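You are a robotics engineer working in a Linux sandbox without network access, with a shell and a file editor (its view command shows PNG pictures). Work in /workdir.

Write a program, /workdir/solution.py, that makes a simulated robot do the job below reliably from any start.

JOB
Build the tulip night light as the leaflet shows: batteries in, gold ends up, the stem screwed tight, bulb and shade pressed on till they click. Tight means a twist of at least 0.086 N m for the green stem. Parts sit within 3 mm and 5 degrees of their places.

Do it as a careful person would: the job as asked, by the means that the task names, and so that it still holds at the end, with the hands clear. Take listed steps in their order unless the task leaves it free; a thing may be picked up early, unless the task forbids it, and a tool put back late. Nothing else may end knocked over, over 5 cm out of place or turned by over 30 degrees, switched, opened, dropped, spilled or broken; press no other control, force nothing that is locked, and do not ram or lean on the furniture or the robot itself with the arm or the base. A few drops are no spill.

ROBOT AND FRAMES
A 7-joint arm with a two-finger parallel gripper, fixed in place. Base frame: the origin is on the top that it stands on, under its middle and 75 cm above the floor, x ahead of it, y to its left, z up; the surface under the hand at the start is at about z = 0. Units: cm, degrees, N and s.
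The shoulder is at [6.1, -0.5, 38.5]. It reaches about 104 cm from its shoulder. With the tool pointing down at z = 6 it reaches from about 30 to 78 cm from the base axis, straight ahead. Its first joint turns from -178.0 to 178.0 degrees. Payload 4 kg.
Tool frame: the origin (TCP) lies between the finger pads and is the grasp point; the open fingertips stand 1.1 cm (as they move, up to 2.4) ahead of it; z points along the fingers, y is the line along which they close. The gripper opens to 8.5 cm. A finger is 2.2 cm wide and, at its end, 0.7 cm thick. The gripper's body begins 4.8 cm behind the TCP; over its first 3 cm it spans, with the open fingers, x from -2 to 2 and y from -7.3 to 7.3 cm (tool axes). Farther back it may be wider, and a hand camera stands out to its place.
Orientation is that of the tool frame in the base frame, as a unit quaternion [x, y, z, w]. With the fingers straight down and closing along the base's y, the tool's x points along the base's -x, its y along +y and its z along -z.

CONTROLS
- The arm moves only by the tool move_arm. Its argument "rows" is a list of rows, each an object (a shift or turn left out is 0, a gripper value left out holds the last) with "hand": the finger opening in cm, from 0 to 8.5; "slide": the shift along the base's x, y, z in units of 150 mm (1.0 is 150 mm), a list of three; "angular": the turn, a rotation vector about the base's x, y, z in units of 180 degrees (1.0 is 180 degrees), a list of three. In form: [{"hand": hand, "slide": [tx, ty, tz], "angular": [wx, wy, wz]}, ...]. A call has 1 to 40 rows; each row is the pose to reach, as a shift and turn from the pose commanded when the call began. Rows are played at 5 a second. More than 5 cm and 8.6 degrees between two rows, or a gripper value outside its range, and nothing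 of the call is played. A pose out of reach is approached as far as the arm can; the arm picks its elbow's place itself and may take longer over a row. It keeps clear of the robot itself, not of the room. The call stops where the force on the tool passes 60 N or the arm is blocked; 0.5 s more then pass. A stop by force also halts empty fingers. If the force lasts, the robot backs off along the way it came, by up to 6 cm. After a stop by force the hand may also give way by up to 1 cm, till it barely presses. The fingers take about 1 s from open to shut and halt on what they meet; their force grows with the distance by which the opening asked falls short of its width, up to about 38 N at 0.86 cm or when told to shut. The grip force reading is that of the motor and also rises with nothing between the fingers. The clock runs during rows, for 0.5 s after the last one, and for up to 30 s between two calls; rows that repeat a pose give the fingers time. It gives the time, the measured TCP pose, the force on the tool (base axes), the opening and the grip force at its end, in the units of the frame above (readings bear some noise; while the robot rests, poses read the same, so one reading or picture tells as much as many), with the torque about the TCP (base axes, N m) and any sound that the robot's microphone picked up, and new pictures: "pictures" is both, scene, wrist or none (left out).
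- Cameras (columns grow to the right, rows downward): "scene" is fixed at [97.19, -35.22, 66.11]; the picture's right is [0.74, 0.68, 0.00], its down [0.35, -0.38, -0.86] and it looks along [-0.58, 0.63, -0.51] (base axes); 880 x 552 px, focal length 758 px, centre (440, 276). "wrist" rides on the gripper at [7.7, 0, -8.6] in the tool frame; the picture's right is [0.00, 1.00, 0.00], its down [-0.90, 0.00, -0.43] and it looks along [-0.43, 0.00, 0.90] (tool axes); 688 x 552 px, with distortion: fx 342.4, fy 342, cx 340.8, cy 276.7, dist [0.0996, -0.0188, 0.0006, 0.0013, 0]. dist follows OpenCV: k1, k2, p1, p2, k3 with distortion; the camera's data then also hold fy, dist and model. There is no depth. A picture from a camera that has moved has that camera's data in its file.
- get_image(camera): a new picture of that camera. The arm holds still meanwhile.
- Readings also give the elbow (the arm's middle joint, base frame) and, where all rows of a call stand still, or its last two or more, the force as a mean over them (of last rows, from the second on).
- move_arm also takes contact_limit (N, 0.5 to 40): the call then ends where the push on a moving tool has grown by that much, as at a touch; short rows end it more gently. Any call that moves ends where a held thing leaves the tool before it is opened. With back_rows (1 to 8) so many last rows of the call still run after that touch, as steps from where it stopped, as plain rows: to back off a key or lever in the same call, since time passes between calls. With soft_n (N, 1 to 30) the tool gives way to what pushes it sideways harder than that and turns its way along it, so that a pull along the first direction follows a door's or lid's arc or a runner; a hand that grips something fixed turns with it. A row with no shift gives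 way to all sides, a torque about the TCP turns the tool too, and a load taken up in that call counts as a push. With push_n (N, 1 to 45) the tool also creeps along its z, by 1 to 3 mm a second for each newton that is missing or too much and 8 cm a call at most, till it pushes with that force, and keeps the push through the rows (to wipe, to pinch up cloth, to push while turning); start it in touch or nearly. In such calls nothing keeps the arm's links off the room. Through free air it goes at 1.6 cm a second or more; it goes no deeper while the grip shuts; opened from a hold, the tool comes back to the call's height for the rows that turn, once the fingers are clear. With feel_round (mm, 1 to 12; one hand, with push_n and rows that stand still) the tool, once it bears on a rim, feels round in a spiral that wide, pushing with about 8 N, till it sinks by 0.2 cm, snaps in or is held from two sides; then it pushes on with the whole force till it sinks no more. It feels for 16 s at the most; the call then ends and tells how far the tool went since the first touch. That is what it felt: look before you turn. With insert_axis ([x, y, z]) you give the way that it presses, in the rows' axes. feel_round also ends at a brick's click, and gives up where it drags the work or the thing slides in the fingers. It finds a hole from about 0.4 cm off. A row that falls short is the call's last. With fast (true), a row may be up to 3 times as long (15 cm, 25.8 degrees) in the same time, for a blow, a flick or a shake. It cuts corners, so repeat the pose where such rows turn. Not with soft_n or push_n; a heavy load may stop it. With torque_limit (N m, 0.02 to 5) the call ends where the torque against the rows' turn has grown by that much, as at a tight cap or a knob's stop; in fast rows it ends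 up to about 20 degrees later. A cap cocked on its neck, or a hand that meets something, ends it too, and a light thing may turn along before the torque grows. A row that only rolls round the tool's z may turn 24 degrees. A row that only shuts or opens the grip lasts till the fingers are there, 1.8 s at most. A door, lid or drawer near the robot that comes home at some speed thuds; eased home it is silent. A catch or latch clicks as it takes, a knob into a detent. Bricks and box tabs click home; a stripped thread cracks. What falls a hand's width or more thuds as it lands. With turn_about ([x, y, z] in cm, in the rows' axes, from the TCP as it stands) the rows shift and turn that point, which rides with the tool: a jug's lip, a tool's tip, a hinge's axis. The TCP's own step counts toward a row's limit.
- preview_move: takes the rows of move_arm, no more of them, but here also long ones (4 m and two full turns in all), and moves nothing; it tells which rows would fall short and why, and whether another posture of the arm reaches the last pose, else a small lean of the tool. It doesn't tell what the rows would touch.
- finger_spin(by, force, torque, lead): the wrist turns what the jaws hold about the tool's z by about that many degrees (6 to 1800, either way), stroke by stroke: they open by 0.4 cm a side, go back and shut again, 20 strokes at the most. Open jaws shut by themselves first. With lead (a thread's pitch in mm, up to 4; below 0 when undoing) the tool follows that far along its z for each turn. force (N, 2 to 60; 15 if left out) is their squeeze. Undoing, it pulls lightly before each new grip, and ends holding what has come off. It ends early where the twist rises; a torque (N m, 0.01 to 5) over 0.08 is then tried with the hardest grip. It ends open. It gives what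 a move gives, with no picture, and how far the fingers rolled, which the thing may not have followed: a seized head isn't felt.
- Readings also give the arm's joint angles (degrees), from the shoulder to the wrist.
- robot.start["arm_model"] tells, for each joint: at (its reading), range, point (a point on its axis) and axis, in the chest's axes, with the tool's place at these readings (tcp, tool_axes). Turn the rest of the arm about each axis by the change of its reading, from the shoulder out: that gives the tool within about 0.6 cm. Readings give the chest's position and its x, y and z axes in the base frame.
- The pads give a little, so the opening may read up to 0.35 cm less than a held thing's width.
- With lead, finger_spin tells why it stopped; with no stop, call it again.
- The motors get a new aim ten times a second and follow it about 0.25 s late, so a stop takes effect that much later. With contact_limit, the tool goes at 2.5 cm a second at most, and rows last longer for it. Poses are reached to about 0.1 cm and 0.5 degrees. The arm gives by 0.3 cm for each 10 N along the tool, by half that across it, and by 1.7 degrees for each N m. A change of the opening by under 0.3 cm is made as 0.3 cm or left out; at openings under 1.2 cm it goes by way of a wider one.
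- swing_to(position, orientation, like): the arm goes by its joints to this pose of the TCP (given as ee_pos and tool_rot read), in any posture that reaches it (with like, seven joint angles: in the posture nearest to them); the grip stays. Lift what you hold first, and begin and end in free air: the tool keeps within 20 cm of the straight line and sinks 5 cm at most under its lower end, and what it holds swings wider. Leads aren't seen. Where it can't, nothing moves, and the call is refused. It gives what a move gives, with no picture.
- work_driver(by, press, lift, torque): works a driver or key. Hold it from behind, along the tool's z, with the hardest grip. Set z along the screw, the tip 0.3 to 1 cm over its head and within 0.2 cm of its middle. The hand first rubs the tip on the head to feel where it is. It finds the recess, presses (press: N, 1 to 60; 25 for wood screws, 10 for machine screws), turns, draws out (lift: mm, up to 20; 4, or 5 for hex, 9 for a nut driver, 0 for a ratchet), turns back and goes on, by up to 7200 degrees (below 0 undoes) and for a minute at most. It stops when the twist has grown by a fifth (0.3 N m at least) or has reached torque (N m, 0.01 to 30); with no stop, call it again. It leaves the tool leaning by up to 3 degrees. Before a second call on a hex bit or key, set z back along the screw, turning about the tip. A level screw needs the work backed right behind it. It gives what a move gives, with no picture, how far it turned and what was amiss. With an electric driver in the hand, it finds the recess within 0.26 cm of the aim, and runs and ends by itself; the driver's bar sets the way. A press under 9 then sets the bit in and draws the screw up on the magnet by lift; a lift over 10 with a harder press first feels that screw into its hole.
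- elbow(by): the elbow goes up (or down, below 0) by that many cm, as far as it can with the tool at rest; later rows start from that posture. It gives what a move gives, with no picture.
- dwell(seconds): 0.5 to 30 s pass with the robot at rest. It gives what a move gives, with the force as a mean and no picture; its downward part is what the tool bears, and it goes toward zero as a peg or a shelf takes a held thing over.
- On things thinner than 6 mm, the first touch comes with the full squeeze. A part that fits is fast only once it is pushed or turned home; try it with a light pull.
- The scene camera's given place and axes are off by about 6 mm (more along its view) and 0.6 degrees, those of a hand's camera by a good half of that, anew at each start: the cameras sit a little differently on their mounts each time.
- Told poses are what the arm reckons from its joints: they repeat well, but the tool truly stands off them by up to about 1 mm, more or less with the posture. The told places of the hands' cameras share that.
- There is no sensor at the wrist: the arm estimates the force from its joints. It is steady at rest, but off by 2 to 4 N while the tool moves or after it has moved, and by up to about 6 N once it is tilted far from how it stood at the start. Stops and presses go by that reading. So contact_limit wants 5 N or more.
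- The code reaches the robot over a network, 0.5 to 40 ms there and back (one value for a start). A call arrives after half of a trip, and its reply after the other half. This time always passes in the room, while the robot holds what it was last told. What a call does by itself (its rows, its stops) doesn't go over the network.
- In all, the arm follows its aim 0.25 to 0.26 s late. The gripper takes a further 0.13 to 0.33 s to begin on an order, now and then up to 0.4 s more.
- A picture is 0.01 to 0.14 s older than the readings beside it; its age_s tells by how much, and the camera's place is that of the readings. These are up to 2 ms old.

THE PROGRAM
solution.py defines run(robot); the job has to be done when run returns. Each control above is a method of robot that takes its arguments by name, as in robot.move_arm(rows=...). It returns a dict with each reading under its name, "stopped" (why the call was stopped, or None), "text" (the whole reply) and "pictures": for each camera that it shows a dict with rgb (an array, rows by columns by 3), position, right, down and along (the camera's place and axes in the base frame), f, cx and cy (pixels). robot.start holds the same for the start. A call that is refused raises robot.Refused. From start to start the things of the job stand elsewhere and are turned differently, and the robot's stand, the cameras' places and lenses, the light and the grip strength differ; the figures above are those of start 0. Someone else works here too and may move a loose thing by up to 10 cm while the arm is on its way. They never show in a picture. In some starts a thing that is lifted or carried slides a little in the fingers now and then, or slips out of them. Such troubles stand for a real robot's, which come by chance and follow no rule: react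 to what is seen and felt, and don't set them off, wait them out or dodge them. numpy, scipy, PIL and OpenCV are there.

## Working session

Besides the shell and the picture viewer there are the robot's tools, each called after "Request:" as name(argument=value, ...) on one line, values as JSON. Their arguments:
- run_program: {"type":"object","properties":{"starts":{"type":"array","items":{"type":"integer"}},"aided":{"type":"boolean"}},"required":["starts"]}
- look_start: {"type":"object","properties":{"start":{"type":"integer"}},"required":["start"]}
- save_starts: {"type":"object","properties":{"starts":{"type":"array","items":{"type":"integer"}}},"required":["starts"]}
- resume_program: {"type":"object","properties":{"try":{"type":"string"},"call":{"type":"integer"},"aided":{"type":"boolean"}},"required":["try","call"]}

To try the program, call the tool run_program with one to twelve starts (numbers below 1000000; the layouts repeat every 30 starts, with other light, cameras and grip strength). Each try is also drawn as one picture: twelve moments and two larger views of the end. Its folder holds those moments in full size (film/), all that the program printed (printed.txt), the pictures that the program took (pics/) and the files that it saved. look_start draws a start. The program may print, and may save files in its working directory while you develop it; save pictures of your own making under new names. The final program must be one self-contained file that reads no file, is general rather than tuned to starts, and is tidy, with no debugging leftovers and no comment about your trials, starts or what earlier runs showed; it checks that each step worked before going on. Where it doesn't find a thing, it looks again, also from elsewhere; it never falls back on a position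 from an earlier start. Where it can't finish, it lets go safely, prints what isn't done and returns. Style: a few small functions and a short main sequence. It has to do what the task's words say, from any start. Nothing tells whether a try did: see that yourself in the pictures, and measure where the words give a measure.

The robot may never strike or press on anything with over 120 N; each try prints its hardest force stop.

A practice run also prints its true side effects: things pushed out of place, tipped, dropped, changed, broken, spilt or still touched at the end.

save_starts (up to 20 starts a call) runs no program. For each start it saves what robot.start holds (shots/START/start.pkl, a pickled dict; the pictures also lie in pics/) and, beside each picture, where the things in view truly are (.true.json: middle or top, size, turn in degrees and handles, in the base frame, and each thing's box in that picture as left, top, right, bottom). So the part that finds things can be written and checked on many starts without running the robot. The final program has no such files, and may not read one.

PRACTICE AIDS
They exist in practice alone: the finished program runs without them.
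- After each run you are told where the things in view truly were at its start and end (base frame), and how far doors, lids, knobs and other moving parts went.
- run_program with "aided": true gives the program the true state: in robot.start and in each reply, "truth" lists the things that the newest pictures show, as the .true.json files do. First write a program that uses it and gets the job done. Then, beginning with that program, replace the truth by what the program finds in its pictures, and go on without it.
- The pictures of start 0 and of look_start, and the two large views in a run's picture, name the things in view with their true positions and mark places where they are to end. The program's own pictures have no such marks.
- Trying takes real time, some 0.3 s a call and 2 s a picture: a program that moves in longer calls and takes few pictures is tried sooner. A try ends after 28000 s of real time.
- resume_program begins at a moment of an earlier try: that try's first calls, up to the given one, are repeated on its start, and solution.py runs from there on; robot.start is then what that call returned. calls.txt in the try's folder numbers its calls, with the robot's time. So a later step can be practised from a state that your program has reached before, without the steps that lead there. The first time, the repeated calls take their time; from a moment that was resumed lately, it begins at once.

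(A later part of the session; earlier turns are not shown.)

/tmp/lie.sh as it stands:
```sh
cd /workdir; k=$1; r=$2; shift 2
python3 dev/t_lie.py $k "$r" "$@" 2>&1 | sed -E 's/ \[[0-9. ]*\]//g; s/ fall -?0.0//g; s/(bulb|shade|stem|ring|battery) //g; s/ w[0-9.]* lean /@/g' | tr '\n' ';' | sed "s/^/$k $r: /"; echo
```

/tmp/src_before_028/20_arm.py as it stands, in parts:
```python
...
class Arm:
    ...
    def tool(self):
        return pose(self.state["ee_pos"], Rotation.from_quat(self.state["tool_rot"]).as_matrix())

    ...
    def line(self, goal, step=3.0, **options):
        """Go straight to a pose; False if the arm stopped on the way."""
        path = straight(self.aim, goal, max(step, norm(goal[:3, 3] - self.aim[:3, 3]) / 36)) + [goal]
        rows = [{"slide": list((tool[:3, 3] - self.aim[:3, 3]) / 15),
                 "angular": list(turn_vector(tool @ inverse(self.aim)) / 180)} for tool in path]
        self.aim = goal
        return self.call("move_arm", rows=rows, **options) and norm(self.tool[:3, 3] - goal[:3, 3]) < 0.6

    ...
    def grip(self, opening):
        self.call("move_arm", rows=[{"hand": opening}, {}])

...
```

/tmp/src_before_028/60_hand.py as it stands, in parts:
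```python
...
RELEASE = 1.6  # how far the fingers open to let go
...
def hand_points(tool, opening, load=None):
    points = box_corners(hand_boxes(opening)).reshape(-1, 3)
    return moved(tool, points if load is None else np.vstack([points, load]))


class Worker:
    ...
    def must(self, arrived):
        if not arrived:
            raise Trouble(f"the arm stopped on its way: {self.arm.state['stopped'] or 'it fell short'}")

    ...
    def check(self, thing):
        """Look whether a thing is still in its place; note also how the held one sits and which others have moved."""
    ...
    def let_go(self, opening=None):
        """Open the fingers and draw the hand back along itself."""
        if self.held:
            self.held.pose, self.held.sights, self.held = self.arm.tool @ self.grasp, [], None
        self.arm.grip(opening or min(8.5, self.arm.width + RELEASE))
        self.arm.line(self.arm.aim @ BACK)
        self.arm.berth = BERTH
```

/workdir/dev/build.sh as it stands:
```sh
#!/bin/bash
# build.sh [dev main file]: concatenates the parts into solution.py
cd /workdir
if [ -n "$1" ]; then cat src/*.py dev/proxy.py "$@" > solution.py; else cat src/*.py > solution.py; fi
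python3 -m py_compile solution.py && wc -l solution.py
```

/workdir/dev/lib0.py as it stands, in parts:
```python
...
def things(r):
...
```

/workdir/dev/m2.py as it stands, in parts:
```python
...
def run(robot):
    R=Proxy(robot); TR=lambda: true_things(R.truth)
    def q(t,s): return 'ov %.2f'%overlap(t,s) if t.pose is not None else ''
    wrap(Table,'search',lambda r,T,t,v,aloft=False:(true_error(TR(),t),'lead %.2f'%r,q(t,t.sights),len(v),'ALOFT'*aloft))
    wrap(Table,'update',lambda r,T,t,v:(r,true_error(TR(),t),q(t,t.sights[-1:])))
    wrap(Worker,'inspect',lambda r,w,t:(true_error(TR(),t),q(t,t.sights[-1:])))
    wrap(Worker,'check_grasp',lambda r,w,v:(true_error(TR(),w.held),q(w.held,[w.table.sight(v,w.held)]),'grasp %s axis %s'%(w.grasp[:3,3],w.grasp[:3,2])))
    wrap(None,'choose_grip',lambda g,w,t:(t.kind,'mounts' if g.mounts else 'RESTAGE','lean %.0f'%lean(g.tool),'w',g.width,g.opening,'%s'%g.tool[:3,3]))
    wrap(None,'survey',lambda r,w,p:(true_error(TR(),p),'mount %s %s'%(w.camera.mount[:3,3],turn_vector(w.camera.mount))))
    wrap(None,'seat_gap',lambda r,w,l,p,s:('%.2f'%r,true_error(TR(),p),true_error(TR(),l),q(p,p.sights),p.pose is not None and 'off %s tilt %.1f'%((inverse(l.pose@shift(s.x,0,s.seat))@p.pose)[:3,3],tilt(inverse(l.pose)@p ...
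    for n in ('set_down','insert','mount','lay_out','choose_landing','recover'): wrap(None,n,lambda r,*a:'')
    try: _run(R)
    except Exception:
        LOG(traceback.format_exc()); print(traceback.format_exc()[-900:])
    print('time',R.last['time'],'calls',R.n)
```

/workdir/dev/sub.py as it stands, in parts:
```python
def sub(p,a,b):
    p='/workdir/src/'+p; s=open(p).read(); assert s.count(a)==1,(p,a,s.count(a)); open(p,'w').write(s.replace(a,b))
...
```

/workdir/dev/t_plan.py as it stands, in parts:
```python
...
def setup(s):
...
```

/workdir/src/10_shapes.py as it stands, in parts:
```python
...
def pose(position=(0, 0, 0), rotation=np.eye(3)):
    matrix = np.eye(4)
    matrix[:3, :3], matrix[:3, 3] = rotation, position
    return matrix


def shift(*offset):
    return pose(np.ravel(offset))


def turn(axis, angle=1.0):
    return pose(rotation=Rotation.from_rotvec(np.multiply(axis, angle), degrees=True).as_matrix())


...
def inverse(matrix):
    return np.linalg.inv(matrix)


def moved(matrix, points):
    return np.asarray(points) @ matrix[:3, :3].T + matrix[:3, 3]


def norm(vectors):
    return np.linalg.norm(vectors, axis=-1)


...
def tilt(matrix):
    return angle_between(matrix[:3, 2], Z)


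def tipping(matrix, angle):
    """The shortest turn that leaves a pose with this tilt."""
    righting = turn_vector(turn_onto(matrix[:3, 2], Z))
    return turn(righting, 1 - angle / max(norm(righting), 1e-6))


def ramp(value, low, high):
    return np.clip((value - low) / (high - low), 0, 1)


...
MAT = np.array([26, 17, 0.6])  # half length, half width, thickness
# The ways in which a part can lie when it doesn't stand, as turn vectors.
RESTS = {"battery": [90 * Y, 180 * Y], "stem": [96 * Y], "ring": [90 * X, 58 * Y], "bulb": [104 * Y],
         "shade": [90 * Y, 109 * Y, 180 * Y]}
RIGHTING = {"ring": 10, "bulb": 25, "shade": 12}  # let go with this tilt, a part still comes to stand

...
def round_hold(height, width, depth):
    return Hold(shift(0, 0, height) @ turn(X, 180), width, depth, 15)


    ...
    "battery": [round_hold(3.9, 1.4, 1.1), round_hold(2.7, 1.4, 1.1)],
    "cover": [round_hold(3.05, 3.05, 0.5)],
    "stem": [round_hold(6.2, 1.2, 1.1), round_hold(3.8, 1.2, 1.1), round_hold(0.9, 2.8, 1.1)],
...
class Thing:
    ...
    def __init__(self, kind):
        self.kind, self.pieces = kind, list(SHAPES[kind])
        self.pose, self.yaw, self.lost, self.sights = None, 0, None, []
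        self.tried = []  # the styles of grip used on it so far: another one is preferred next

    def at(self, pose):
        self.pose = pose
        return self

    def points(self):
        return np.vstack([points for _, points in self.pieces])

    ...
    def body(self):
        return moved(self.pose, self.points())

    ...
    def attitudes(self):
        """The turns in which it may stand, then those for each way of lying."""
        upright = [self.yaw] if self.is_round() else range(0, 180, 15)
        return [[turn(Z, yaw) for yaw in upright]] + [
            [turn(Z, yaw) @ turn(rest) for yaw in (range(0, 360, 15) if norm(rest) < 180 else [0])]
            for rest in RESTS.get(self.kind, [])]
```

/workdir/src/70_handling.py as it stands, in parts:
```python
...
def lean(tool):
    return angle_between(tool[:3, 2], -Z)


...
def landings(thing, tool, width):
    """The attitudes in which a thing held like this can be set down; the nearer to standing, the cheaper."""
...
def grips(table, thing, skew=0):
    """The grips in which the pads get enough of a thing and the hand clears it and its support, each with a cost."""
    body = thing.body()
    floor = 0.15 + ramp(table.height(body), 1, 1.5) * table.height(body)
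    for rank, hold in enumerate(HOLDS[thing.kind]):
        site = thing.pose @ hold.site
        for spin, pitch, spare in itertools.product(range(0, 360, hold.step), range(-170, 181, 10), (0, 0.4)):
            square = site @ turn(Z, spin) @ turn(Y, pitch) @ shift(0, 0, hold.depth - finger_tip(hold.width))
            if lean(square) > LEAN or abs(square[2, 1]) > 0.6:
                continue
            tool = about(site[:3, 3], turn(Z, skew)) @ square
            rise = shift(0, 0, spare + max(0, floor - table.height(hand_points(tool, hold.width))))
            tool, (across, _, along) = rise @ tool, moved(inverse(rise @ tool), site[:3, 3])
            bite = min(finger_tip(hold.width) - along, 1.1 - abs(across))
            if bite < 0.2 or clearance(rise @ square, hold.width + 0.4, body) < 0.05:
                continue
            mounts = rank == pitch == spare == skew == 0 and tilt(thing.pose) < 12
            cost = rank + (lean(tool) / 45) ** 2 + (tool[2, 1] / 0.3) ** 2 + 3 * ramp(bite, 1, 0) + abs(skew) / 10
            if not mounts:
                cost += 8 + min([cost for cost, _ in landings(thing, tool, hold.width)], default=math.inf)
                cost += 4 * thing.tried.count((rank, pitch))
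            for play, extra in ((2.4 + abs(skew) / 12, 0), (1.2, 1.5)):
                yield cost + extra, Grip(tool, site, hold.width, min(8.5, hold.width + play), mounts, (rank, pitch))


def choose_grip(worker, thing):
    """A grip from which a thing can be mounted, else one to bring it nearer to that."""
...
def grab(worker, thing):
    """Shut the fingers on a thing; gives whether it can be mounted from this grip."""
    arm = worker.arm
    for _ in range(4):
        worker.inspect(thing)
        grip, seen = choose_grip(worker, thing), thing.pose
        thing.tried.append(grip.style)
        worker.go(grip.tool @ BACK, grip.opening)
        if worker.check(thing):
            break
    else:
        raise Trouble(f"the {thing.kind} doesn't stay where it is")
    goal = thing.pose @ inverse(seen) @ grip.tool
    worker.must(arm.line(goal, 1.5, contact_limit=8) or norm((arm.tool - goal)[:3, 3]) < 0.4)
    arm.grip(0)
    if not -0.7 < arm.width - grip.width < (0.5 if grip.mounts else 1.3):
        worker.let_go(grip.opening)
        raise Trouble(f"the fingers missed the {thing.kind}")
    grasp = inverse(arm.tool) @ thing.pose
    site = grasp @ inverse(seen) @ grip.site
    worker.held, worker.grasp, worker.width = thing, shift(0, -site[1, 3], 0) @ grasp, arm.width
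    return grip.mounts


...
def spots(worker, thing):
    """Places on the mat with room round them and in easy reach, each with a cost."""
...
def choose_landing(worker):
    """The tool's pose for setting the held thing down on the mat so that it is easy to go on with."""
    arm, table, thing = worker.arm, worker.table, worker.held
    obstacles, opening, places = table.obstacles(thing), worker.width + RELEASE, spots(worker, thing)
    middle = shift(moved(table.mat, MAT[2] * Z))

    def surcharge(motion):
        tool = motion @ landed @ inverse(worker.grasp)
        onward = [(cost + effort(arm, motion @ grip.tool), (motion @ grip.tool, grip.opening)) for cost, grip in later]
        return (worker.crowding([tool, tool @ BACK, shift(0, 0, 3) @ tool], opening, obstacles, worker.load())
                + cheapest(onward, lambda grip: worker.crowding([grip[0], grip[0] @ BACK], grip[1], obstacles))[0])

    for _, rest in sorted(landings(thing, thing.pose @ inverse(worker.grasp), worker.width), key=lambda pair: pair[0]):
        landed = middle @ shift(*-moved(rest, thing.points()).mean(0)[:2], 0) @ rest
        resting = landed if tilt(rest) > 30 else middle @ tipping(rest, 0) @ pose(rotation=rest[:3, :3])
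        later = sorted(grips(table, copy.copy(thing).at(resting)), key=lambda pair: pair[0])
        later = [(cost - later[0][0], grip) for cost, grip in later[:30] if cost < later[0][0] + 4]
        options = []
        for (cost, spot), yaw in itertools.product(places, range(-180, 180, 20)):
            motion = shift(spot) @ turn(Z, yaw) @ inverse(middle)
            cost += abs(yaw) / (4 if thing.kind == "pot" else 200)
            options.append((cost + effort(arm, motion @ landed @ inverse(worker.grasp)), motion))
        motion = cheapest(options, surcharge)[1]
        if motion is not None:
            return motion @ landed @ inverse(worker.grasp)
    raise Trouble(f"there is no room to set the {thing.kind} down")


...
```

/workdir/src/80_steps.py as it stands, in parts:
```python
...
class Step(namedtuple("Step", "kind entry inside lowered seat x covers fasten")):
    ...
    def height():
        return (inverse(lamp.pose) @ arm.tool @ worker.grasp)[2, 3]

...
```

View /tmp/a.png

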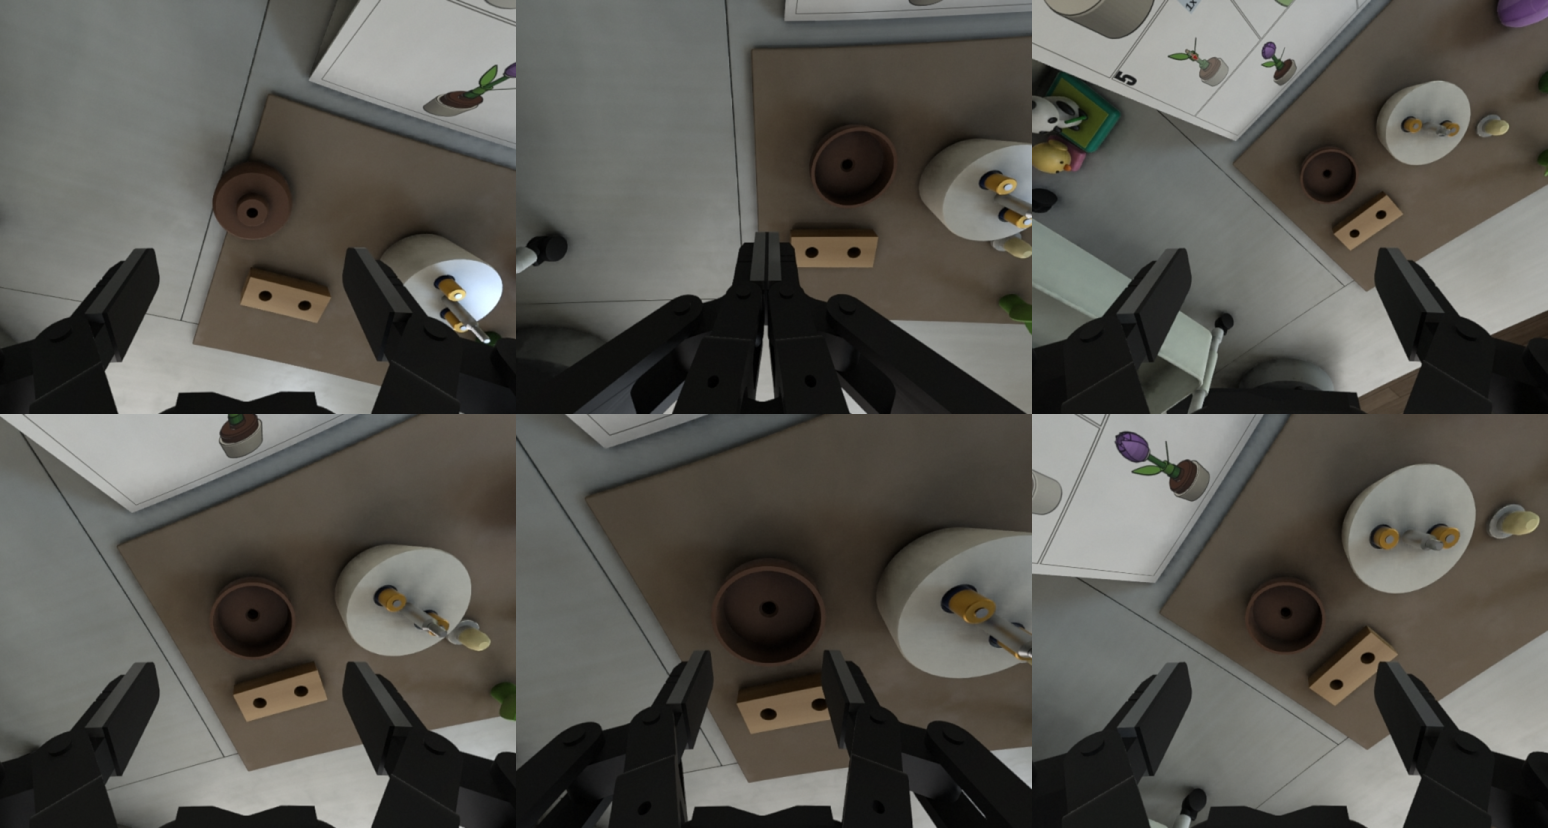

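```bash
cd /workdir; cp -r src /tmp/src_028; sed -i "s/'ALOFT'\*aloft/'ALOFT'*bool(aloft)/" dev/m2.py; cat > /tmp/e3.py <<'EOF'
exec(open('/workdir/dev/sub.py').read())
sub('10_shapes.py','''RESTS = {"battery": [90 * Y, 180 * Y], "stem": [96 * Y], "ring": [90 * X, 58 * Y], "bulb": [104 * Y],
         "shade": [90 * Y, 109 * Y, 180 * Y]}
RIGHTING = {"ring": 10, "bulb": 25, "shade": 12}  #''','''RESTS = {"battery": [90 * Y, 180 * Y], "cover": [180 * Y], "stem": [96 * Y], "ring": [90 * X, 58 * Y],
         "bulb": [104 * Y], "shade": [90 * Y, 109 * Y, 180 * Y]}
RIGHTING = {"cover": 58, "ring": 10, "bulb": 25, "shade": 12}  #''')
sub('10_shapes.py','''    "cover": [round_hold(3.05, 3.05, 0.5)],''','''    "cover": [round_hold(3.05, 3.05, 0.5), round_hold(0.9, 8.0, 1.1)],''')
sub('10_shapes.py','''preferred next
''','''preferred next
        self.overturned = False  # the cover has much the same outline either way up, so touch has to tell
''')
sub('10_shapes.py','''        return [[turn(Z, yaw) for yaw in upright]] + [
            [turn(Z, yaw) @ turn(rest) for yaw in (range(0, 360, 15) if norm(rest) < 180 else [0])]
            for rest in RESTS.get(self.kind, [])]
''','''        ways = [[turn(Z, yaw) for yaw in upright]] + [
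            [turn(Z, yaw) @ turn(rest) for yaw in (range(0, 360, 15) if norm(rest) < 180 else [0])]
            for rest in RESTS.get(self.kind, [])]
        return [ways[self.overturned]] if self.kind == "cover" else ways
''')
sub('60_hand.py','''            self.held.pose, self.held.sights, self.held = self.arm.tool @ self.grasp, [], None
''','''            thing, self.held = self.held.at(self.arm.tool @ self.grasp), None
            thing.sights, thing.overturned = [], tilt(thing.pose) > 120
''')
sub('70_handling.py','''                cost += 4 * thing.tried.count((rank, pitch))''','''                cost += 4 * thing.tried.count((rank, pitch)) + 20 * ramp(hold.width, 7, 8)''')
sub('70_handling.py','''    worker.must(arm.line(goal, 1.5, contact_limit=8) or norm((arm.tool - goal)[:3, 3]) < 0.4)
    arm.grip(0)
    if not -0.7 < arm.width - grip.width < (0.5 if grip.mounts else 1.3):
        worker.let_go(grip.opening)
''','''    reached = arm.line(goal, 1.5, contact_limit=8) or norm((arm.tool - goal)[:3, 3]) < 0.4
    if reached:
        arm.grip(0)
    if not (reached and -0.7 < arm.width - grip.width < (0.5 if grip.mounts else 1.3)):
        worker.let_go(grip.opening)
        thing.overturned ^= worker.check(thing)
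''')
EOF
python3 /tmp/e3.py; dev/build.sh; (timeout 500 bash /tmp/lie.sh cover '180*Y' 26 0 1 2 3 & timeout 500 bash /tmp/lie.sh cover '180*Y' 5 7 8 9 10; wait)
```

```text
1422 solution.py
cover 180*Y: 5 cover 180>180@10>10 | cover 180>180@0>0 | cover 180>180@20>20 | cover 180>180@10>10 | cover 180>180@30>30 | cover 180>180@20>20 | FAILED;7 cover 180>180@20>20 | cover 180>180@30>30 | cover 180>180@10>10 | cover 180>180@0>0 | cover 180>180@10>10 | cover 180>180@40>40 | FAILED;8 cover 180>180@0>0 | cover 180>180@10>10 | cover 180>180@20>20 | cover 180>180@10>10 | cover 180>180@30>30 | cover 180>180@40>40 | FAILED;9 cover 180>180@10>10 | cover 180>180@0>0 | cover 180>180@20>20 | cover 180>180@10>10 | cover 180>180@30>30 | cover 180>180@40>40 | FAILED;10 cover 180>180@0>0 | cover 180>180@10>10 | cover 180>180@20>20 | cover 180>180@10>10 | cover 180>180@30>30 | cover 180>180@20>20 | FAILED;
cover 180*Y: 26 cover 180>180@10>10 | cover 180>180@0>0 | cover 180>180@20>20 | cover 180>180@10>10 | cover 180>180@30>30 | cover 180>180@40>40 | FAILED;0 cover 180>180@0>0 | cover 180>180@10>10 | cover 180>180@20>20 | cover 180>180@10>10 | cover 180>180@20>20 | cover 180>180@30>30 | FAILED;1 cover 180>180@20>20 | cover 180>180@0>0 | cover 180>180@10>10 | cover 180>180@30>30 | cover 180>180@10>10 | cover 180>180@40>40 | FAILED;2 cover 180>180@0>0 | cover 180>180@10>10 | cover 180>180@10>10 | cover 180>180@20>20 | cover 180>180@30>30 | cover 180>180@40>40 | FAILED;3 cover 180>180@20>20 | cover 180>180@0>0 | cover 180>180@10>10 | cover 180>180@10>10 | cover 180>180@30>30 | cover 180>180@20>20 | FAILED;
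```

```bash
cd /workdir; cat > /tmp/t_cov.py <<'EOF'
exec(open('/workdir/dev/t_plan.py').read())
w=setup(26); t=[t for t in w.table.things if t.kind=='cover'][0]
t.pose=shift(54.1,-3.6,0)@turn(Y,180); t.pose=shift(0,0,-w.table.height(t.body()))@t.pose
seen=set()
for c,g in grips(w.table,t):
    key=(g.style,round(g.tool[2,3],1))
    if key in seen: continue
    seen.add(key)
    L=[(round(c,1),round(tilt(r))) for c,r in landings(t,g.tool,g.width)]
    if lean(g.tool)>45: print(key,round(lean(g.tool)),round(c,1),L)
    if lean(g.tool)>55:
        for goal in (50,55,58,60,62,65):
          for way in(-1,1):
            rest=pose(rotation=(turn(g.tool[:3,1],way*(180-goal))@t.pose)[:3,:3]); rest[2,3]=-moved(rest,t.points())[:,2].min()
            hand=rest@inverse(t.pose)@g.tool
            if lean(hand)<80: print('   ',goal,round(lean(hand)),round(hand_points(hand,8.5)[:,2].min(),2))
EOF
python3 /tmp/t_cov.py
```

```text
((1, -130), np.float64(3.2)) 50 51.2 [(20.9, 180), (20.9, 180), (20.9, 180)]
((1, -130), np.float64(3.6)) 50 51.8 [(20.9, 180), (20.9, 180), (20.9, 180)]
((1, -120), np.float64(3.2)) 60 52.3 [(21.5, 180), (21.5, 180), (21.5, 180)]
    50 70 -2.61
    55 65 -1.46
    58 62 -0.76
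    60 60 -0.3
    62 58 0.17
    65 55 0.86
((1, -120), np.float64(3.6)) 60 53.0 [(21.5, 180), (21.5, 180), (21.5, 180)]
    50 70 -2.86
    55 65 -1.69
    58 62 -0.98
    60 60 -0.5
    62 58 -0.02
    65 55 0.7
((1, 130), np.float64(3.2)) 50 51.2 [(20.9, 180), (20.9, 180), (20.9, 180)]
((1, 130), np.float64(3.6)) 50 51.8 [(20.9, 180), (20.9, 180), (20.9, 180)]
```

```bash
cd /workdir; cat > /tmp/e4.py <<'EOF'
exec(open('/workdir/dev/sub.py').read())
sub('10_shapes.py','"cover": 58,','"cover": 60,')
sub('70_handling.py','''        resting = landed if tilt(rest) > 30 else middle @ tipping(rest, 0) @ pose(rotation=rest[:3, :3])
''','''        lies = tilt(rest) > RIGHTING.get(thing.kind, 0) + 15
        resting = landed if lies else middle @ tipping(rest, 0) @ pose(rotation=rest[:3, :3])
''')
EOF
python3 /tmp/e4.py; dev/build.sh; (timeout 550 bash /tmp/lie.sh cover '180*Y' 26 0 1 2 3 & timeout 550 bash /tmp/lie.sh cover '180*Y' 5 7 8 9 10; wait)
```

```text
1423 solution.py
cover 180*Y: 5 cover 180>180@10>10 | cover 180>60@60>60 fall 0.5;7 cover 180>180@20>20 | cover 180>60@60>60 fall 0.5;8 cover 180>180@0>0 | cover 180>60@60>60 fall 0.5;9 cover 180>180@10>10 | cover 180>60@60>60 fall 0.5;10 cover 180>180@0>0 | cover 180>60@60>60 fall 0.5;
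cover 180*Y: 26 TROUBLE there is no room to set the cover down;0 cover 180>180@0>0 | cover 180>60@60>60 fall 0.5;1 cover 180>180@20>20 | cover 180>60@60>60 fall 0.4;2 cover 180>180@0>0 | cover 180>60@60>60 fall 0.4;3 cover 180>180@20>20 | cover 180>60@60>60 fall 0.5;
```

```bash
cd /workdir; cat > /tmp/t_cov.py <<'EOF'
exec(open('/workdir/dev/t_plan.py').read())
s=26; w=setup(s); rng=np.random.default_rng(s); t=[t for t in w.table.things if t.kind=='cover'][0]
for o in list(w.table.things):
    if o is not t and o.kind in ('battery','stem','cover') : w.table.things.remove(o)
t.pose=shift(t.pose[:3,3])@turn(Z,rng.uniform(0,360))@turn(180*Y); t.pose=shift(0,0,-w.table.height(t.body()))@t.pose
g=choose_grip(w,t); print(g.style,lean(g.tool),g.tool[:3,3],t.pose[:3,3],g.tool[2,1])
w.held,w.grasp,w.width=t,inverse(g.tool)@t.pose,g.width
print([(round(c,1),round(tilt(r))) for c,r in landings(t,g.tool,g.width)], len(spots(w,t)))
for c,r in landings(t,g.tool,g.width):
    middle = shift(moved(w.table.mat, MAT[2] * Z)); landed = middle @ shift(*-moved(r, t.points()).mean(0)[:2], 0) @ r
    later=sorted(grips(w.table, copy.copy(t).at(landed)), key=lambda pair: pair[0]); print(len(later),[(round(c,1),g.style) for c,g in later[:40:4]])
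    tool=landed@inverse(w.grasp); print(w.table.height(hand_points(tool,w.width+RELEASE)))
EOF
python3 /tmp/t_cov.py
```

```text
(1, 170) 9.99999999999994 [48.51  2.17  3.27] [48.5  2.2  4. ] 1.6728986382985836e-16
[(19.7, 180), (19.7, 180), (19.7, 180)] 16
1152 [(np.float64(40.6), (1, -120)), (np.float64(40.6), (1, -120)), (np.float64(40.6), (1, -120)), (np.float64(40.6), (1, -120)), (np.float64(40.6), (1, -120)), (np.float64(40.6), (1, -120)), (np.float64(41.9), (1, -120)), (np.float64(41.9), (1, -120)), (np.float64(41.9), (1, -120)), (np.float64(41.9), (1, -120))]
1.9498735014006328
1152 [(np.float64(40.6), (1, -120)), (np.float64(40.6), (1, -120)), (np.float64(40.6), (1, -120)), (np.float64(40.6), (1, -120)), (np.float64(40.6), (1, -120)), (np.float64(40.6), (1, -120)), (np.float64(41.9), (1, -120)), (np.float64(41.9), (1, -120)), (np.float64(41.9), (1, -120)), (np.float64(41.9), (1, -120))]
1.9498735014006328
1152 [(np.float64(40.6), (1, -120)), (np.float64(40.6), (1, -120)), (np.float64(40.6), (1, -120)), (np.float64(40.6), (1, -120)), (np.float64(40.6), (1, -120)), (np.float64(40.6), (1, -120)), (np.float64(41.9), (1, -120)), (np.float64(41.9), (1, -120)), (np.float64(41.9), (1, -120)), (np.float64(41.9), (1, -120))]
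1.9498735014006328
```

```bash
cd /workdir; dev/build.sh dev/m2.py
```

```text
1499 solution.py
```

Request:
run_program(starts=[608,626], aided=true)

```text
start 608: the program ran to its end; ended at 1010 s after 431 calls; force stops 0; side effects: none; picture: runs/029_start608/film.png
truly, at the start (base frame, cm): cream lamp pot middle [60.3, -21.6, 5.5], turned 160.0 degrees; blue battery middle [49.9, -24.8, 3.1], turned -143.0 degrees; blue battery middle [52.4, -32.4, 3.1], turned -178.0 degrees; brown battery cover middle [53.4, -2.0, 2.3], turned 145.0 degrees; green leaf ring middle [66.3, -11.9, 3.8], turned 129.0 degrees; green stem middle [65.0, -45.9, 5.6], turned 85.0 degrees; white bulb middle [60.3, -35.9, 2.1], turned 127.0 degrees; purple tulip shade middle [86.9, -46.3, 2.3], turned 162.0 degrees; brown work mat middle [61.9, -20.1, 0.3], turned -45.0 degrees; battery stand middle [47.0, -10.9, 1.5], turned -45.0 degrees
truly, at the end (base frame, cm): cream lamp pot middle [60.3, -21.6, 5.5], turned 159.0 degrees; brown battery cover middle [60.4, -21.6, 7.5], turned 138.0 degrees; green leaf ring middle [60.4, -21.5, 14.2], turned 163.0 degrees; green stem middle [60.3, -21.6, 14.2], turned 98.0 degrees; white bulb middle [60.3, -21.6, 19.7], turned 165.0 degrees; purple tulip shade middle [60.3, -21.6, 21.4], turned 75.0 degrees; brown work mat middle [61.9, -20.1, 0.3], turned -45.0 degrees; battery stand middle [47.0, -10.9, 1.5], turned -45.0 degrees; night light leaflet middle [83.1, -1.8, 13.3], turned -45.0 degrees
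truly, parts that move: trolley castor turns from 0 (shut) to 360 (open) degrees: 0 at the start, 0 to 0 on the way, 0 at the end; trolley wheel turns from 0 (shut) to 360 (open) degrees: 0 at the start, 0 to 0 on the way, 0 at the end
the arm stopped on its way: stopped in row 4: the held thing left the tool; the commanded pose is now the measured one
the shade slipped out of the fingers
no free way was found
no free way was found
no free way was found
The night light is built.
time 1010.4 calls 431

start 626: the program ran to its end; ended at 978 s after 380 calls; force stops 0; side effects: none; picture: runs/029_start626/film.png
truly, at the start (base frame, cm): cream lamp pot middle [61.5, -13.8, 5.5], turned -95.0 degrees; blue battery middle [50.8, -22.5, 3.1], turned -83.0 degrees; blue battery middle [39.9, -6.9, 3.1], turned 37.0 degrees; brown battery cover middle [48.5, 2.2, 2.3], turned 154.0 degrees; green leaf ring middle [57.1, -33.6, 3.8], turned -86.0 degrees; green stem middle [90.3, -36.9, 1.7], turned 57.0 degrees; white bulb middle [67.5, -40.4, 2.1], turned -5.0 degrees; purple tulip shade middle [78.7, -20.6, 3.3], turned 32.0 degrees; battery stand middle [46.2, -10.8, 1.5], turned -44.0 degrees
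truly, at the end (base frame, cm): cream lamp pot middle [61.5, -13.8, 5.5], turned -95.0 degrees; blue battery middle [61.3, -16.0, 5.0], turned 162.0 degrees; blue battery middle [61.7, -11.8, 5.0], turned 162.0 degrees; brown battery cover middle [48.3, -24.6, 2.3], turned -15.0 degrees; green leaf ring middle [57.1, -33.6, 3.8], turned -86.0 degrees; green stem middle [70.9, -27.2, 5.6], turned 122.0 degrees; white bulb middle [65.5, -34.8, 2.1], turned -8.0 degrees; purple tulip shade middle [72.7, -18.8, 3.3], turned -28.0 degrees; battery stand middle [46.2, -10.8, 1.5], turned -44.0 degrees; brown work mat middle [61.1, -19.8, 0.3], turned -44.0 degrees; night light leaflet middle [79.5, 1.8, 13.3], turned -45.0 degrees
truly, parts that move: trolley castor turns from 0 (shut) to 360 (open) degrees: 0 at the start, 0 to 0 on the way, 0 at the end; trolley wheel turns from 0 (shut) to 360 (open) degrees: 0 at the start, 0 to 0 on the way, 0 at the end; trolley castor turns from 0 (shut) to 360 (open) degrees: 0 at the start, 0 to 0 on the way, 0 at the end; trolley castor turns from 0 (shut) to 360 (open) degrees: 0 at the start, 0 to 0 on the way, 0 at the end; trolley wheel turns from 0 (shut) to 360 (open) degrees: 0 at the start, 0 to 0 on the way, 0 at the end; trolley wheel turns from 0 (shut) to 360 (open) degrees: 0 at the start, 0 to 0 on the way, 0 at the end
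the arm stopped on its way: stopped in row 4: the held thing left the tool; the commanded pose is now the measured one
the cover slipped out of the fingers
the fingers missed the cover
there is no room to set the cover down
there is no room to set the cover down
there is no room to set the cover down
there is no room to set the cover down
there is no room to set the cover down
there is no room to set the cover down
there is no room to set the cover down
there is no room to set the cover down
there is no room to set the cover down
there is no room to set the cover down
there is no room to set the cover down
there is no room to set the cover down
Stopped because the cover could not be mounted. Not mounted: cover, stem, ring, bulb, shade.
time 978.2 calls 380
```

```bash
cd /workdir; cat dev/lg.sh; grep -n "TROUBLE\|>> choose_grip\|>> set_down\|>> lay_out\|>> mount" runs/029_start608/log.txt | cut -c1-130 | head -60; echo; grep -n "TROUBLE\|>> choose_grip\|>> inspect.*cover\|>> set_down\|check_grasp.*cover" runs/029_start626/log.txt | tail -42 | cut -c1-190 | uniq | head -24
```

```text
#!/bin/bash
# lg.sh run from to [width]: compact log between call numbers
awk -v a=$2 -v b=$3 '/^[0-9]+ /{n=$1} n>=a && n<=b' /workdir/runs/$1/log.txt | sed -e 's/mean force: \[[^]]*\]//; s/; the commanded pose.*//; s/  */ /g; s/'"'"'//g; s/move_arm/mv/; s/the force on the tool changed by as much as was asked/CONTACT/; s/contact_limit/cl/; s/\[[0-9.]*s\]//' | cut -c1-${4:-200}
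26:  >> lay_out  [0.0s]
27:  >> lay_out  [0.0s]
28:  >> lay_out  [0.0s]
29:  >> lay_out  [0.0s]
38:  >> choose_grip ('stem', 'RESTAGE', 'lean 10', 'w', 1.2, 3.5999999999999996, '[ 64.81 -45.88   8.11]') [4.4s]
58:  >> set_down  [4.1s]
65:  >> lay_out  [14.2s]
66:  >> lay_out  [0.0s]
67:  >> lay_out  [0.0s]
77:  >> choose_grip ('shade', 'RESTAGE', 'lean 52', 'w', 4.9, 8.5, '[ 85.69 -46.61   3.41]') [3.2s]
101:  >> set_down  [3.1s]
116:  >> choose_grip ('shade', 'RESTAGE', 'lean 41', 'w', 4.9, 7.300000000000001, '[ 42.93 -20.18   4.18]') [0.8s]
129:  !! set_down TROUBLE the arm stopped on its way: stopped in row 4: the held thing left the tool; the commanded pose is now th
132:  !! check_grasp TROUBLE the shade slipped out of the fingers
147:  >> choose_grip ('shade', 'RESTAGE', 'lean 30', 'w', 4.9, 7.300000000000001, '[ 43.59 -19.61   5.08]') [3.5s]
166:  >> set_down  [10.3s]
183:  >> choose_grip ('shade', 'RESTAGE', 'lean 40', 'w', 4.9, 7.300000000000001, '[ 42.14 -17.41   4.96]') [3.3s]
205:  >> set_down  [9.8s]
219:  >> choose_grip ('shade', 'RESTAGE', 'lean 9', 'w', 4.9, 7.300000000000001, '[ 54.64 -10.5    4.46]') [1.2s]
240:  >> set_down  [2.8s]
253:  >> choose_grip ('shade', 'RESTAGE', 'lean 49', 'w', 4.9, 7.300000000000001, '[ 41.51 -17.17   4.06]') [1.0s]
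276:  >> set_down  [10.2s]
283:  >> lay_out  [77.7s]
288:  >> choose_grip ('battery', 'mounts', 'lean 0', 'w', 1.4, 3.8, '[ 52.48 -32.41   5.83]') [2.8s]
319:  >> mount  [6.7s]
324:  >> choose_grip ('battery', 'mounts', 'lean 0', 'w', 1.4, 3.8, '[ 49.96 -24.8    5.83]') [4.1s]
354:  >> mount  [7.9s]
359:  >> choose_grip ('cover', 'mounts', 'lean 0', 'w', 3.05, 5.449999999999999, '[53.48 -2.    5.5 ]') [1.4s]
389:  >> mount  [5.1s]
394:  >> choose_grip ('stem', 'mounts', 'lean 0', 'w', 1.2, 3.5999999999999996, '[ 66.8  -30.49   8.13]') [4.6s]
477:  >> mount  [9.7s]
482:  >> choose_grip ('ring', 'mounts', 'lean 0', 'w', 2.4, 4.8, '[ 66.35 -11.92   3.9 ]') [0.7s]
514:  >> mount  [5.2s]
519:  >> choose_grip ('bulb', 'mounts', 'lean 0', 'w', 1.8, 4.2, '[ 60.32 -35.9    3.77]') [3.0s]
553:  >> mount  [6.9s]
559:  >> choose_grip ('shade', 'RESTAGE', 'lean 39', 'w', 4.9, 7.300000000000001, '[ 41.07 -15.87   4.21]') [0.9s]
566:  >> choose_grip ('shade', 'RESTAGE', 'lean 49', 'w', 4.9, 7.300000000000001, '[ 41.2  -15.82   4.06]') [0.9s]
573:  >> choose_grip ('shade', 'RESTAGE', 'lean 59', 'w', 4.9, 7.300000000000001, '[ 41.32 -15.79   4.92]') [0.9s]
580:  >> choose_grip ('shade', 'RESTAGE', 'lean 39', 'w', 4.9, 7.300000000000001, '[ 41.02 -15.8    4.2 ]') [0.8s]
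602:  >> set_down  [3.0s]
610:  >> choose_grip ('shade', 'mounts', 'lean 0', 'w', 4.9, 7.300000000000001, '[ 59.14 -36.14   3.71]') [1.5s]
644:  >> mount  [20.6s]

530:  >> inspect ('cover [ 48.35 -24.47   2.3 ] tilt 180.0 ERR [0.05 0.13 0.  ] true tilt 180', 'ov 0.98') [0.4s]
531:  >> choose_grip ('cover', 'RESTAGE', 'lean 50', 'w', 8.0, 8.5, '[ 48.29 -24.59   3.21]') [2.1s]
540:  >> check_grasp ('cover [ 48.3  -24.57   6.28] tilt 180.0 ERR [-0.    0.03 -0.02] true tilt 180', 'ov 0.91', 'grasp [-0.75 -0.   -0.43] axis [0.77 0.   0.64]') [0.4s]
541:  !! choose_landing TROUBLE there is no room to set the cover down
542:  !! set_down TROUBLE there is no room to set the cover down
545:  >> check_grasp ('cover [ 48.29 -24.52   9.28] tilt 180.0 ERR [-0.01 -0.02 -0.02] true tilt 180', 'ov 0.91', 'grasp [-0.75 -0.   -0.43] axis [0.77 0.   0.64]') [0.4s]
546:  !! choose_landing TROUBLE there is no room to set the cover down
547:  !! set_down TROUBLE there is no room to set the cover down
551:  >> check_grasp ('cover [ 48.3  -24.53  13.24] tilt 180.0 ERR [-0.   -0.03  0.04] true tilt 180', 'ov 0.91', 'grasp [-0.76 -0.   -0.42] axis [0.77 0.   0.64]') [0.4s]
552:  !! choose_landing TROUBLE there is no room to set the cover down
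553:  !! set_down TROUBLE there is no room to set the cover down
556:  >> check_grasp ('cover [ 48.32 -24.54  16.27] tilt 180.0 ERR [ 0.02  0.06 -0.03] true tilt 180', 'ov 0.91', 'grasp [-0.76 -0.   -0.42] axis [0.77 0.   0.64]') [0.5s]
557:  !! choose_landing TROUBLE there is no room to set the cover down
558:  !! set_down TROUBLE there is no room to set the cover down
562:  >> check_grasp ('cover [ 48.28 -24.55  20.32] tilt 180.0 ERR [-0.02  0.05  0.02] true tilt 180', 'ov 0.91', 'grasp [-0.76 -0.   -0.43] axis [0.77 0.   0.64]') [0.3s]
563:  !! choose_landing TROUBLE there is no room to set the cover down
564:  !! set_down TROUBLE there is no room to set the cover down
567:  >> check_grasp ('cover [ 48.27 -24.6   23.28] tilt 180.0 ERR [-0.03 -0.   -0.02] true tilt 180', 'ov 0.91', 'grasp [-0.76 -0.   -0.43] axis [0.77 0.   0.64]') [0.5s]
568:  !! choose_landing TROUBLE there is no room to set the cover down
569:  !! set_down TROUBLE there is no room to set the cover down
573:  >> check_grasp ('cover [ 48.34 -24.56  27.3 ] tilt 180.0 ERR [0.04 0.04 0.  ] true tilt 180', 'ov 0.91', 'grasp [-0.76 -0.   -0.43] axis [0.77 0.   0.64]') [0.4s]
574:  !! choose_landing TROUBLE there is no room to set the cover down
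575:  !! set_down TROUBLE there is no room to set the cover down
578:  >> check_grasp ('cover [ 48.31 -24.57  30.28] tilt 180.0 ERR [ 0.01  0.03 -0.02] true tilt 180', 'ov 0.92', 'grasp [-0.75 -0.   -0.44] axis [0.77 0.   0.64]') [0.4s]
```

```bash
cd /workdir; grep -n "TROUBLE\|>> choose_grip\|>> inspect\|>> set_down\|check_grasp" runs/029_start608/log.txt | awk -F: '$1>66 && ($1<284 || $1>553)' | sed 's/  */ /g; s/\[[0-9.]*s\]//' | cut -c1-175 ; echo; grep -n "TROUBLE\|>> choose_grip\|>> inspect.*cover\|>> set_down" runs/029_start626/log.txt | awk -F: '$1>300 && $1<535' | cut -c1-150
```

```text
72: >> inspect ('shade [ 87. -46.12 2.42] tilt 109.0 ERR [0.1 0.18 0.12] true tilt 109', 'ov 1.00') 
76: >> inspect ('shade [ 86.99 -46.13 2.42] tilt 109.0 ERR [0.09 0.17 0.12] true tilt 109', 'ov 1.00') 
77: >> choose_grip ('shade', 'RESTAGE', 'lean 52', 'w', 4.9, 8.5, '[ 85.69 -46.61 3.41]') 
88: >> check_grasp ('shade [ 86.92 -45.92 6.69] tilt 108.9 ERR [-0.18 0.58 0.49] true tilt 109', 'ov 0.73', 'grasp [-0.25 1.66 0.05] axis [ 0.25 -0.83 0.5 ]') 
96: >> check_grasp ('shade [ 43.79 -20.06 6.26] tilt 108.9 ERR [ 0.69 -0.06 0.76] true tilt 109', 'ov 0.83', 'grasp [-0.15 1.74 -0.31] axis [ 0.25 -0.83 0.5 ]') 
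101: >> set_down 
108: >> inspect ('shade [ 43.16 -20.14 3.02] tilt 109.0 ERR [ 0.06 -0.14 0.12] true tilt 109', 'ov 0.99') 
112: >> inspect ('shade [ 43.16 -20.13 3.02] tilt 109.0 ERR [ 0.06 -0.13 0.12] true tilt 109', 'ov 0.99') 
115: >> inspect ('shade [ 43.16 -20.11 3.02] tilt 109.0 ERR [ 0.06 -0.11 0.12] true tilt 109', 'ov 0.99') 
116: >> choose_grip ('shade', 'RESTAGE', 'lean 41', 'w', 4.9, 7.300000000000001, '[ 42.93 -20.18 4.18]') 
126: >> check_grasp ('shade [ 43.23 -20.12 6.89] tilt 108.9 ERR [ 0.13 -0.02 -0.01] true tilt 109', 'ov 0.84', 'grasp [-1.74 0.02 1.92] axis [ 0.94 -0. -0.34]') 
129: !! set_down TROUBLE the arm stopped on its way: stopped in row 4: the held thing left the tool; the commanded pose is now the measured one
132: !! check_grasp TROUBLE the shade slipped out of the fingers
142: >> inspect ('shade [ 43.44 -19.04 3.28] tilt 180.0 ERR [ 0.04 -0.04 -0.02] true tilt 180', 'ov 0.92') 
146: >> inspect ('shade [ 43.44 -19.02 3.28] tilt 180.0 ERR [ 0.04 -0.02 -0.02] true tilt 180', 'ov 0.92') 
147: >> choose_grip ('shade', 'RESTAGE', 'lean 30', 'w', 4.9, 7.300000000000001, '[ 43.59 -19.61 5.08]') 
157: >> check_grasp ('shade [ 43.56 -18.98 7.21] tilt 179.3 ERR [0.16 0.02 0.01] true tilt 180', 'ov 0.79', 'grasp [-0.98 -0. -0.54] axis [0.5 0. 0.87]') 
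161: >> check_grasp ('shade [ 41.48 -17.83 6.28] tilt 178.9 ERR [ 0.08 -0.03 -0.02] true tilt 179', 'ov 0.75', 'grasp [-0.96 -0. -0.55] axis [0.5 0. 0.87]') 
166: >> set_down 
175: >> inspect ('shade [ 41.47 -17.83 3.28] tilt 180.0 ERR [ 0.17 0.07 -0.02] true tilt 180', 'ov 0.95') 
179: >> inspect ('shade [ 41.46 -17.82 3.28] tilt 180.0 ERR [ 0.16 0.08 -0.02] true tilt 180', 'ov 0.96') 
182: >> inspect ('shade [ 41.46 -17.8 3.28] tilt 180.0 ERR [ 0.16 0.1 -0.02] true tilt 180', 'ov 0.96') 
183: >> choose_grip ('shade', 'RESTAGE', 'lean 40', 'w', 4.9, 7.300000000000001, '[ 42.14 -17.41 4.96]') 
193: >> check_grasp ('shade [ 41.38 -17.7 7.26] tilt 179.8 ERR [-0.02 0.1 -0.04] true tilt 180', 'ov 0.76', 'grasp [-1.34 0. -0.14] axis [ 0.64 -0. 0.77]') 
200: >> check_grasp ('shade [ 55.13 -10.11 6.03] tilt 109.4 ERR [ 0.03 -0.01 -0.07] true tilt 110', 'ov 0.79', 'grasp [-1.37 0. -0.18] axis [ 0.64 -0. 0.77]') 
205: >> set_down 
211: >> inspect ('shade [54.67 -9.98 3.02] tilt 109.0 ERR [0.17 0.12 0.12] true tilt 109', 'ov 0.99') 
215: >> inspect ('shade [54.65 -9.98 3.02] tilt 109.0 ERR [0.15 0.12 0.12] true tilt 109', 'ov 0.99') 
218: >> inspect ('shade [54.64 -9.97 3.02] tilt 109.0 ERR [0.14 0.13 0.12] true tilt 109', 'ov 0.99') 
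219: >> choose_grip ('shade', 'RESTAGE', 'lean 9', 'w', 4.9, 7.300000000000001, '[ 54.64 -10.5 4.46]') 
229: >> check_grasp ('shade [54.58 -9.89 6.93] tilt 109.0 ERR [-0.02 0.21 0.03] true tilt 109', 'ov 0.85', 'grasp [-1.91 -0. 0.96] axis [0.98 0. 0.18]') 
235: >> check_grasp ('shade [ 41.55 -17.5 6.01] tilt 90.0 ERR [0.05 0.1 0.01] true tilt 90', 'ov 0.87', 'grasp [-1.93 -0. 1. ] axis [0.98 0. 0.18]') 
240: >> set_down 
245: >> inspect ('shade [ 41.36 -17.31 3.02] tilt 109.0 ERR [0.16 0.09 0.22] true tilt 90', 'ov 0.99') 
249: >> inspect ('shade [ 41.37 -17.31 3.02] tilt 109.0 ERR [0.17 0.09 0.22] true tilt 90', 'ov 0.99') 
252: >> inspect ('shade [ 41.36 -17.31 3.02] tilt 109.0 ERR [0.16 0.09 0.22] true tilt 90', 'ov 0.99') 
253: >> choose_grip ('shade', 'RESTAGE', 'lean 49', 'w', 4.9, 7.300000000000001, '[ 41.51 -17.17 4.06]') 
265: >> check_grasp ('shade [ 41.39 -17.15 7.01] tilt 89.9 ERR [0.19 0.25 0.21] true tilt 90', 'ov 0.72', 'grasp [-1.66 -0. 2.2 ] axis [ 0.87 0. -0.5 ]') 
271: >> check_grasp ('shade [ 40.59 -16.52 5.96] tilt 89.7 ERR [0.19 0.18 0.06] true tilt 91', 'ov 0.75', 'grasp [-1.63 -0.01 2.23] axis [ 0.87 0. -0.5 ]') 
276: >> set_down 
282: >> inspect ('shade [ 41. -15.84 3.02] tilt 109.0 ERR [0.2 0.06 0.12] true tilt 109', 'ov 0.99') 
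558: >> inspect ('shade [ 41. -15.85 3.02] tilt 109.0 ERR [0.2 0.05 0.12] true tilt 109', 'ov 1.00') 
559: >> choose_grip ('shade', 'RESTAGE', 'lean 39', 'w', 4.9, 7.300000000000001, '[ 41.07 -15.87 4.21]') 
565: >> inspect ('shade [ 41. -15.86 3.02] tilt 109.0 ERR [0.2 0.04 0.12] true tilt 109', 'ov 1.00') 
566: >> choose_grip ('shade', 'RESTAGE', 'lean 49', 'w', 4.9, 7.300000000000001, '[ 41.2 -15.82 4.06]') 
572: >> inspect ('shade [ 41.01 -15.88 3.02] tilt 109.0 ERR [0.21 0.02 0.12] true tilt 109', 'ov 0.99') 
573: >> choose_grip ('shade', 'RESTAGE', 'lean 59', 'w', 4.9, 7.300000000000001, '[ 41.32 -15.79 4.92]') 
579: >> inspect ('shade [ 41. -15.89 3.02] tilt 109.0 ERR [0.2 0.01 0.12] true tilt 109', 'ov 1.00') 
580: >> choose_grip ('shade', 'RESTAGE', 'lean 39', 'w', 4.9, 7.300000000000001, '[ 41.02 -15.8 4.2 ]') 
590: >> check_grasp ('shade [ 40.95 -15.79 6.93] tilt 109.0 ERR [0.15 0.11 0.03] true tilt 109', 'ov 0.61', 'grasp [-1.82 -0. 1.94] axis [ 0.94 -0. -0.34]') 
597: >> check_grasp ('shade [ 59.42 -35.69 6.49] tilt 12.0 ERR [-0.08 0.01 0.09] true tilt 12', 'ov 0.97', 'grasp [-1.81 -0. 1.95] axis [ 0.94 -0. -0.34]') 
602: >> set_down 
609: >> inspect ('shade [ 59.14 -36.14 3.25] tilt 0.0 ERR [ 0.04 0.06 -0.05] true tilt 0', 'ov 0.99') 
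610: >> choose_grip ('shade', 'mounts', 'lean 0', 'w', 4.9, 7.300000000000001, '[ 59.14 -36.14 3.71]') 
620: >> check_grasp ('shade [ 59.11 -35.98 7.37] tilt 0.4 ERR [0.11 0.12 0.07] true tilt 1', 'ov 0.96', 'grasp [-0.05 0.01 2.94] axis [-0. -0. -1.]') 
624: >> check_grasp ('shade [ 57.37 -19.14 29.39] tilt 0.3 ERR [0.17 0.06 0.19] true tilt 1', 'ov 0.93', 'grasp [0.02 0.01 2.9 ] axis [-0. -0. -1.]') 
628: >> check_grasp ('shade [ 60.45 -21.46 25.3 ] tilt 0.3 ERR [0.15 0.04 0.2 ] true tilt 1', 'ov 0.93', 'grasp [0.04 0.01 2.88] axis [-0. -0. -1.]') 

334:  >> inspect ('cover [48.48  2.17  2.3 ] tilt 0.0 ERR [-0.02 -0.03 -0.  ] true tilt 0', 'ov 0.98') [0.7s]
335:  >> choose_grip ('cover', 'mounts', 'lean 0', 'w', 3.05, 5.449999999999999, '[48.48  2.17  5.5 ]') [2.1s]
346:  !! insert TROUBLE the arm stopped on its way: stopped in row 4: the held thing left the tool; the commanded pose is now the measured one
349:  !! check_grasp TROUBLE the cover slipped out of the fingers
358:  >> inspect ('cover [39.57 10.61  3.3 ] tilt 0.5 ERR [-0.03  0.01  1.6 ] true tilt 180', 'ov 0.94') [0.5s]
359:  >> choose_grip ('cover', 'RESTAGE', 'lean 30', 'w', 3.05, 5.449999999999999, '[40.2   9.96  6.26]') [2.3s]
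377:  >> inspect ('cover [39.57 10.6   1.7 ] tilt 180.0 ERR [-0.03  0.   -0.  ] true tilt 180', 'ov 0.94') [0.4s]
378:  >> choose_grip ('cover', 'RESTAGE', 'lean 30', 'w', 8.0, 8.5, '[39.63 10.54  2.65]') [2.5s]
397:  >> set_down  [8.2s]
402:  >> inspect ('cover [ 53.57 -21.07   2.3 ] tilt 180.0 ERR [-0.03  0.03 -0.  ] true tilt 180', 'ov 0.98') [0.5s]
403:  >> choose_grip ('cover', 'RESTAGE', 'lean 10', 'w', 8.0, 8.5, '[ 53.56 -21.1    3.27]') [2.8s]
423:  >> set_down  [7.1s]
428:  >> inspect ('cover [ 48.47 -24.34   2.3 ] tilt 180.0 ERR [-0.03 -0.04  0.  ] true tilt 180', 'ov 0.84') [0.4s]
429:  >> choose_grip ('cover', 'RESTAGE', 'lean 0', 'w', 8.0, 8.5, '[ 48.47 -24.34   3.28]') [2.8s]
449:  >> set_down  [8.6s]
453:  >> inspect ('cover [ 48.37 -24.48   2.3 ] tilt 180.0 ERR [-0.03  0.02  0.  ] true tilt 180', 'ov 0.94') [0.3s]
454:  >> choose_grip ('cover', 'RESTAGE', 'lean 20', 'w', 8.0, 8.5, '[ 48.43 -24.48   3.27]') [2.9s]
474:  >> set_down  [8.1s]
479:  >> inspect ('cover [ 48.38 -24.52   2.3 ] tilt 180.0 ERR [-0.02 -0.02  0.  ] true tilt 180', 'ov 0.85') [0.4s]
480:  >> choose_grip ('cover', 'RESTAGE', 'lean 10', 'w', 8.0, 8.5, '[ 48.36 -24.53   3.27]') [3.0s]
499:  >> set_down  [8.1s]
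503:  >> inspect ('cover [ 48.41 -24.5    2.3 ] tilt 180.0 ERR [ 0.01 -0.    0.  ] true tilt 180', 'ov 0.87') [0.4s]
504:  >> choose_grip ('cover', 'RESTAGE', 'lean 40', 'w', 8.0, 8.5, '[ 48.35 -24.6    3.23]') [2.8s]
524:  >> set_down  [7.3s]
530:  >> inspect ('cover [ 48.35 -24.47   2.3 ] tilt 180.0 ERR [0.05 0.13 0.  ] true tilt 180', 'ov 0.98') [0.4s]
531:  >> choose_grip ('cover', 'RESTAGE', 'lean 50', 'w', 8.0, 8.5, '[ 48.29 -24.59   3.21]') [2.1s]
```

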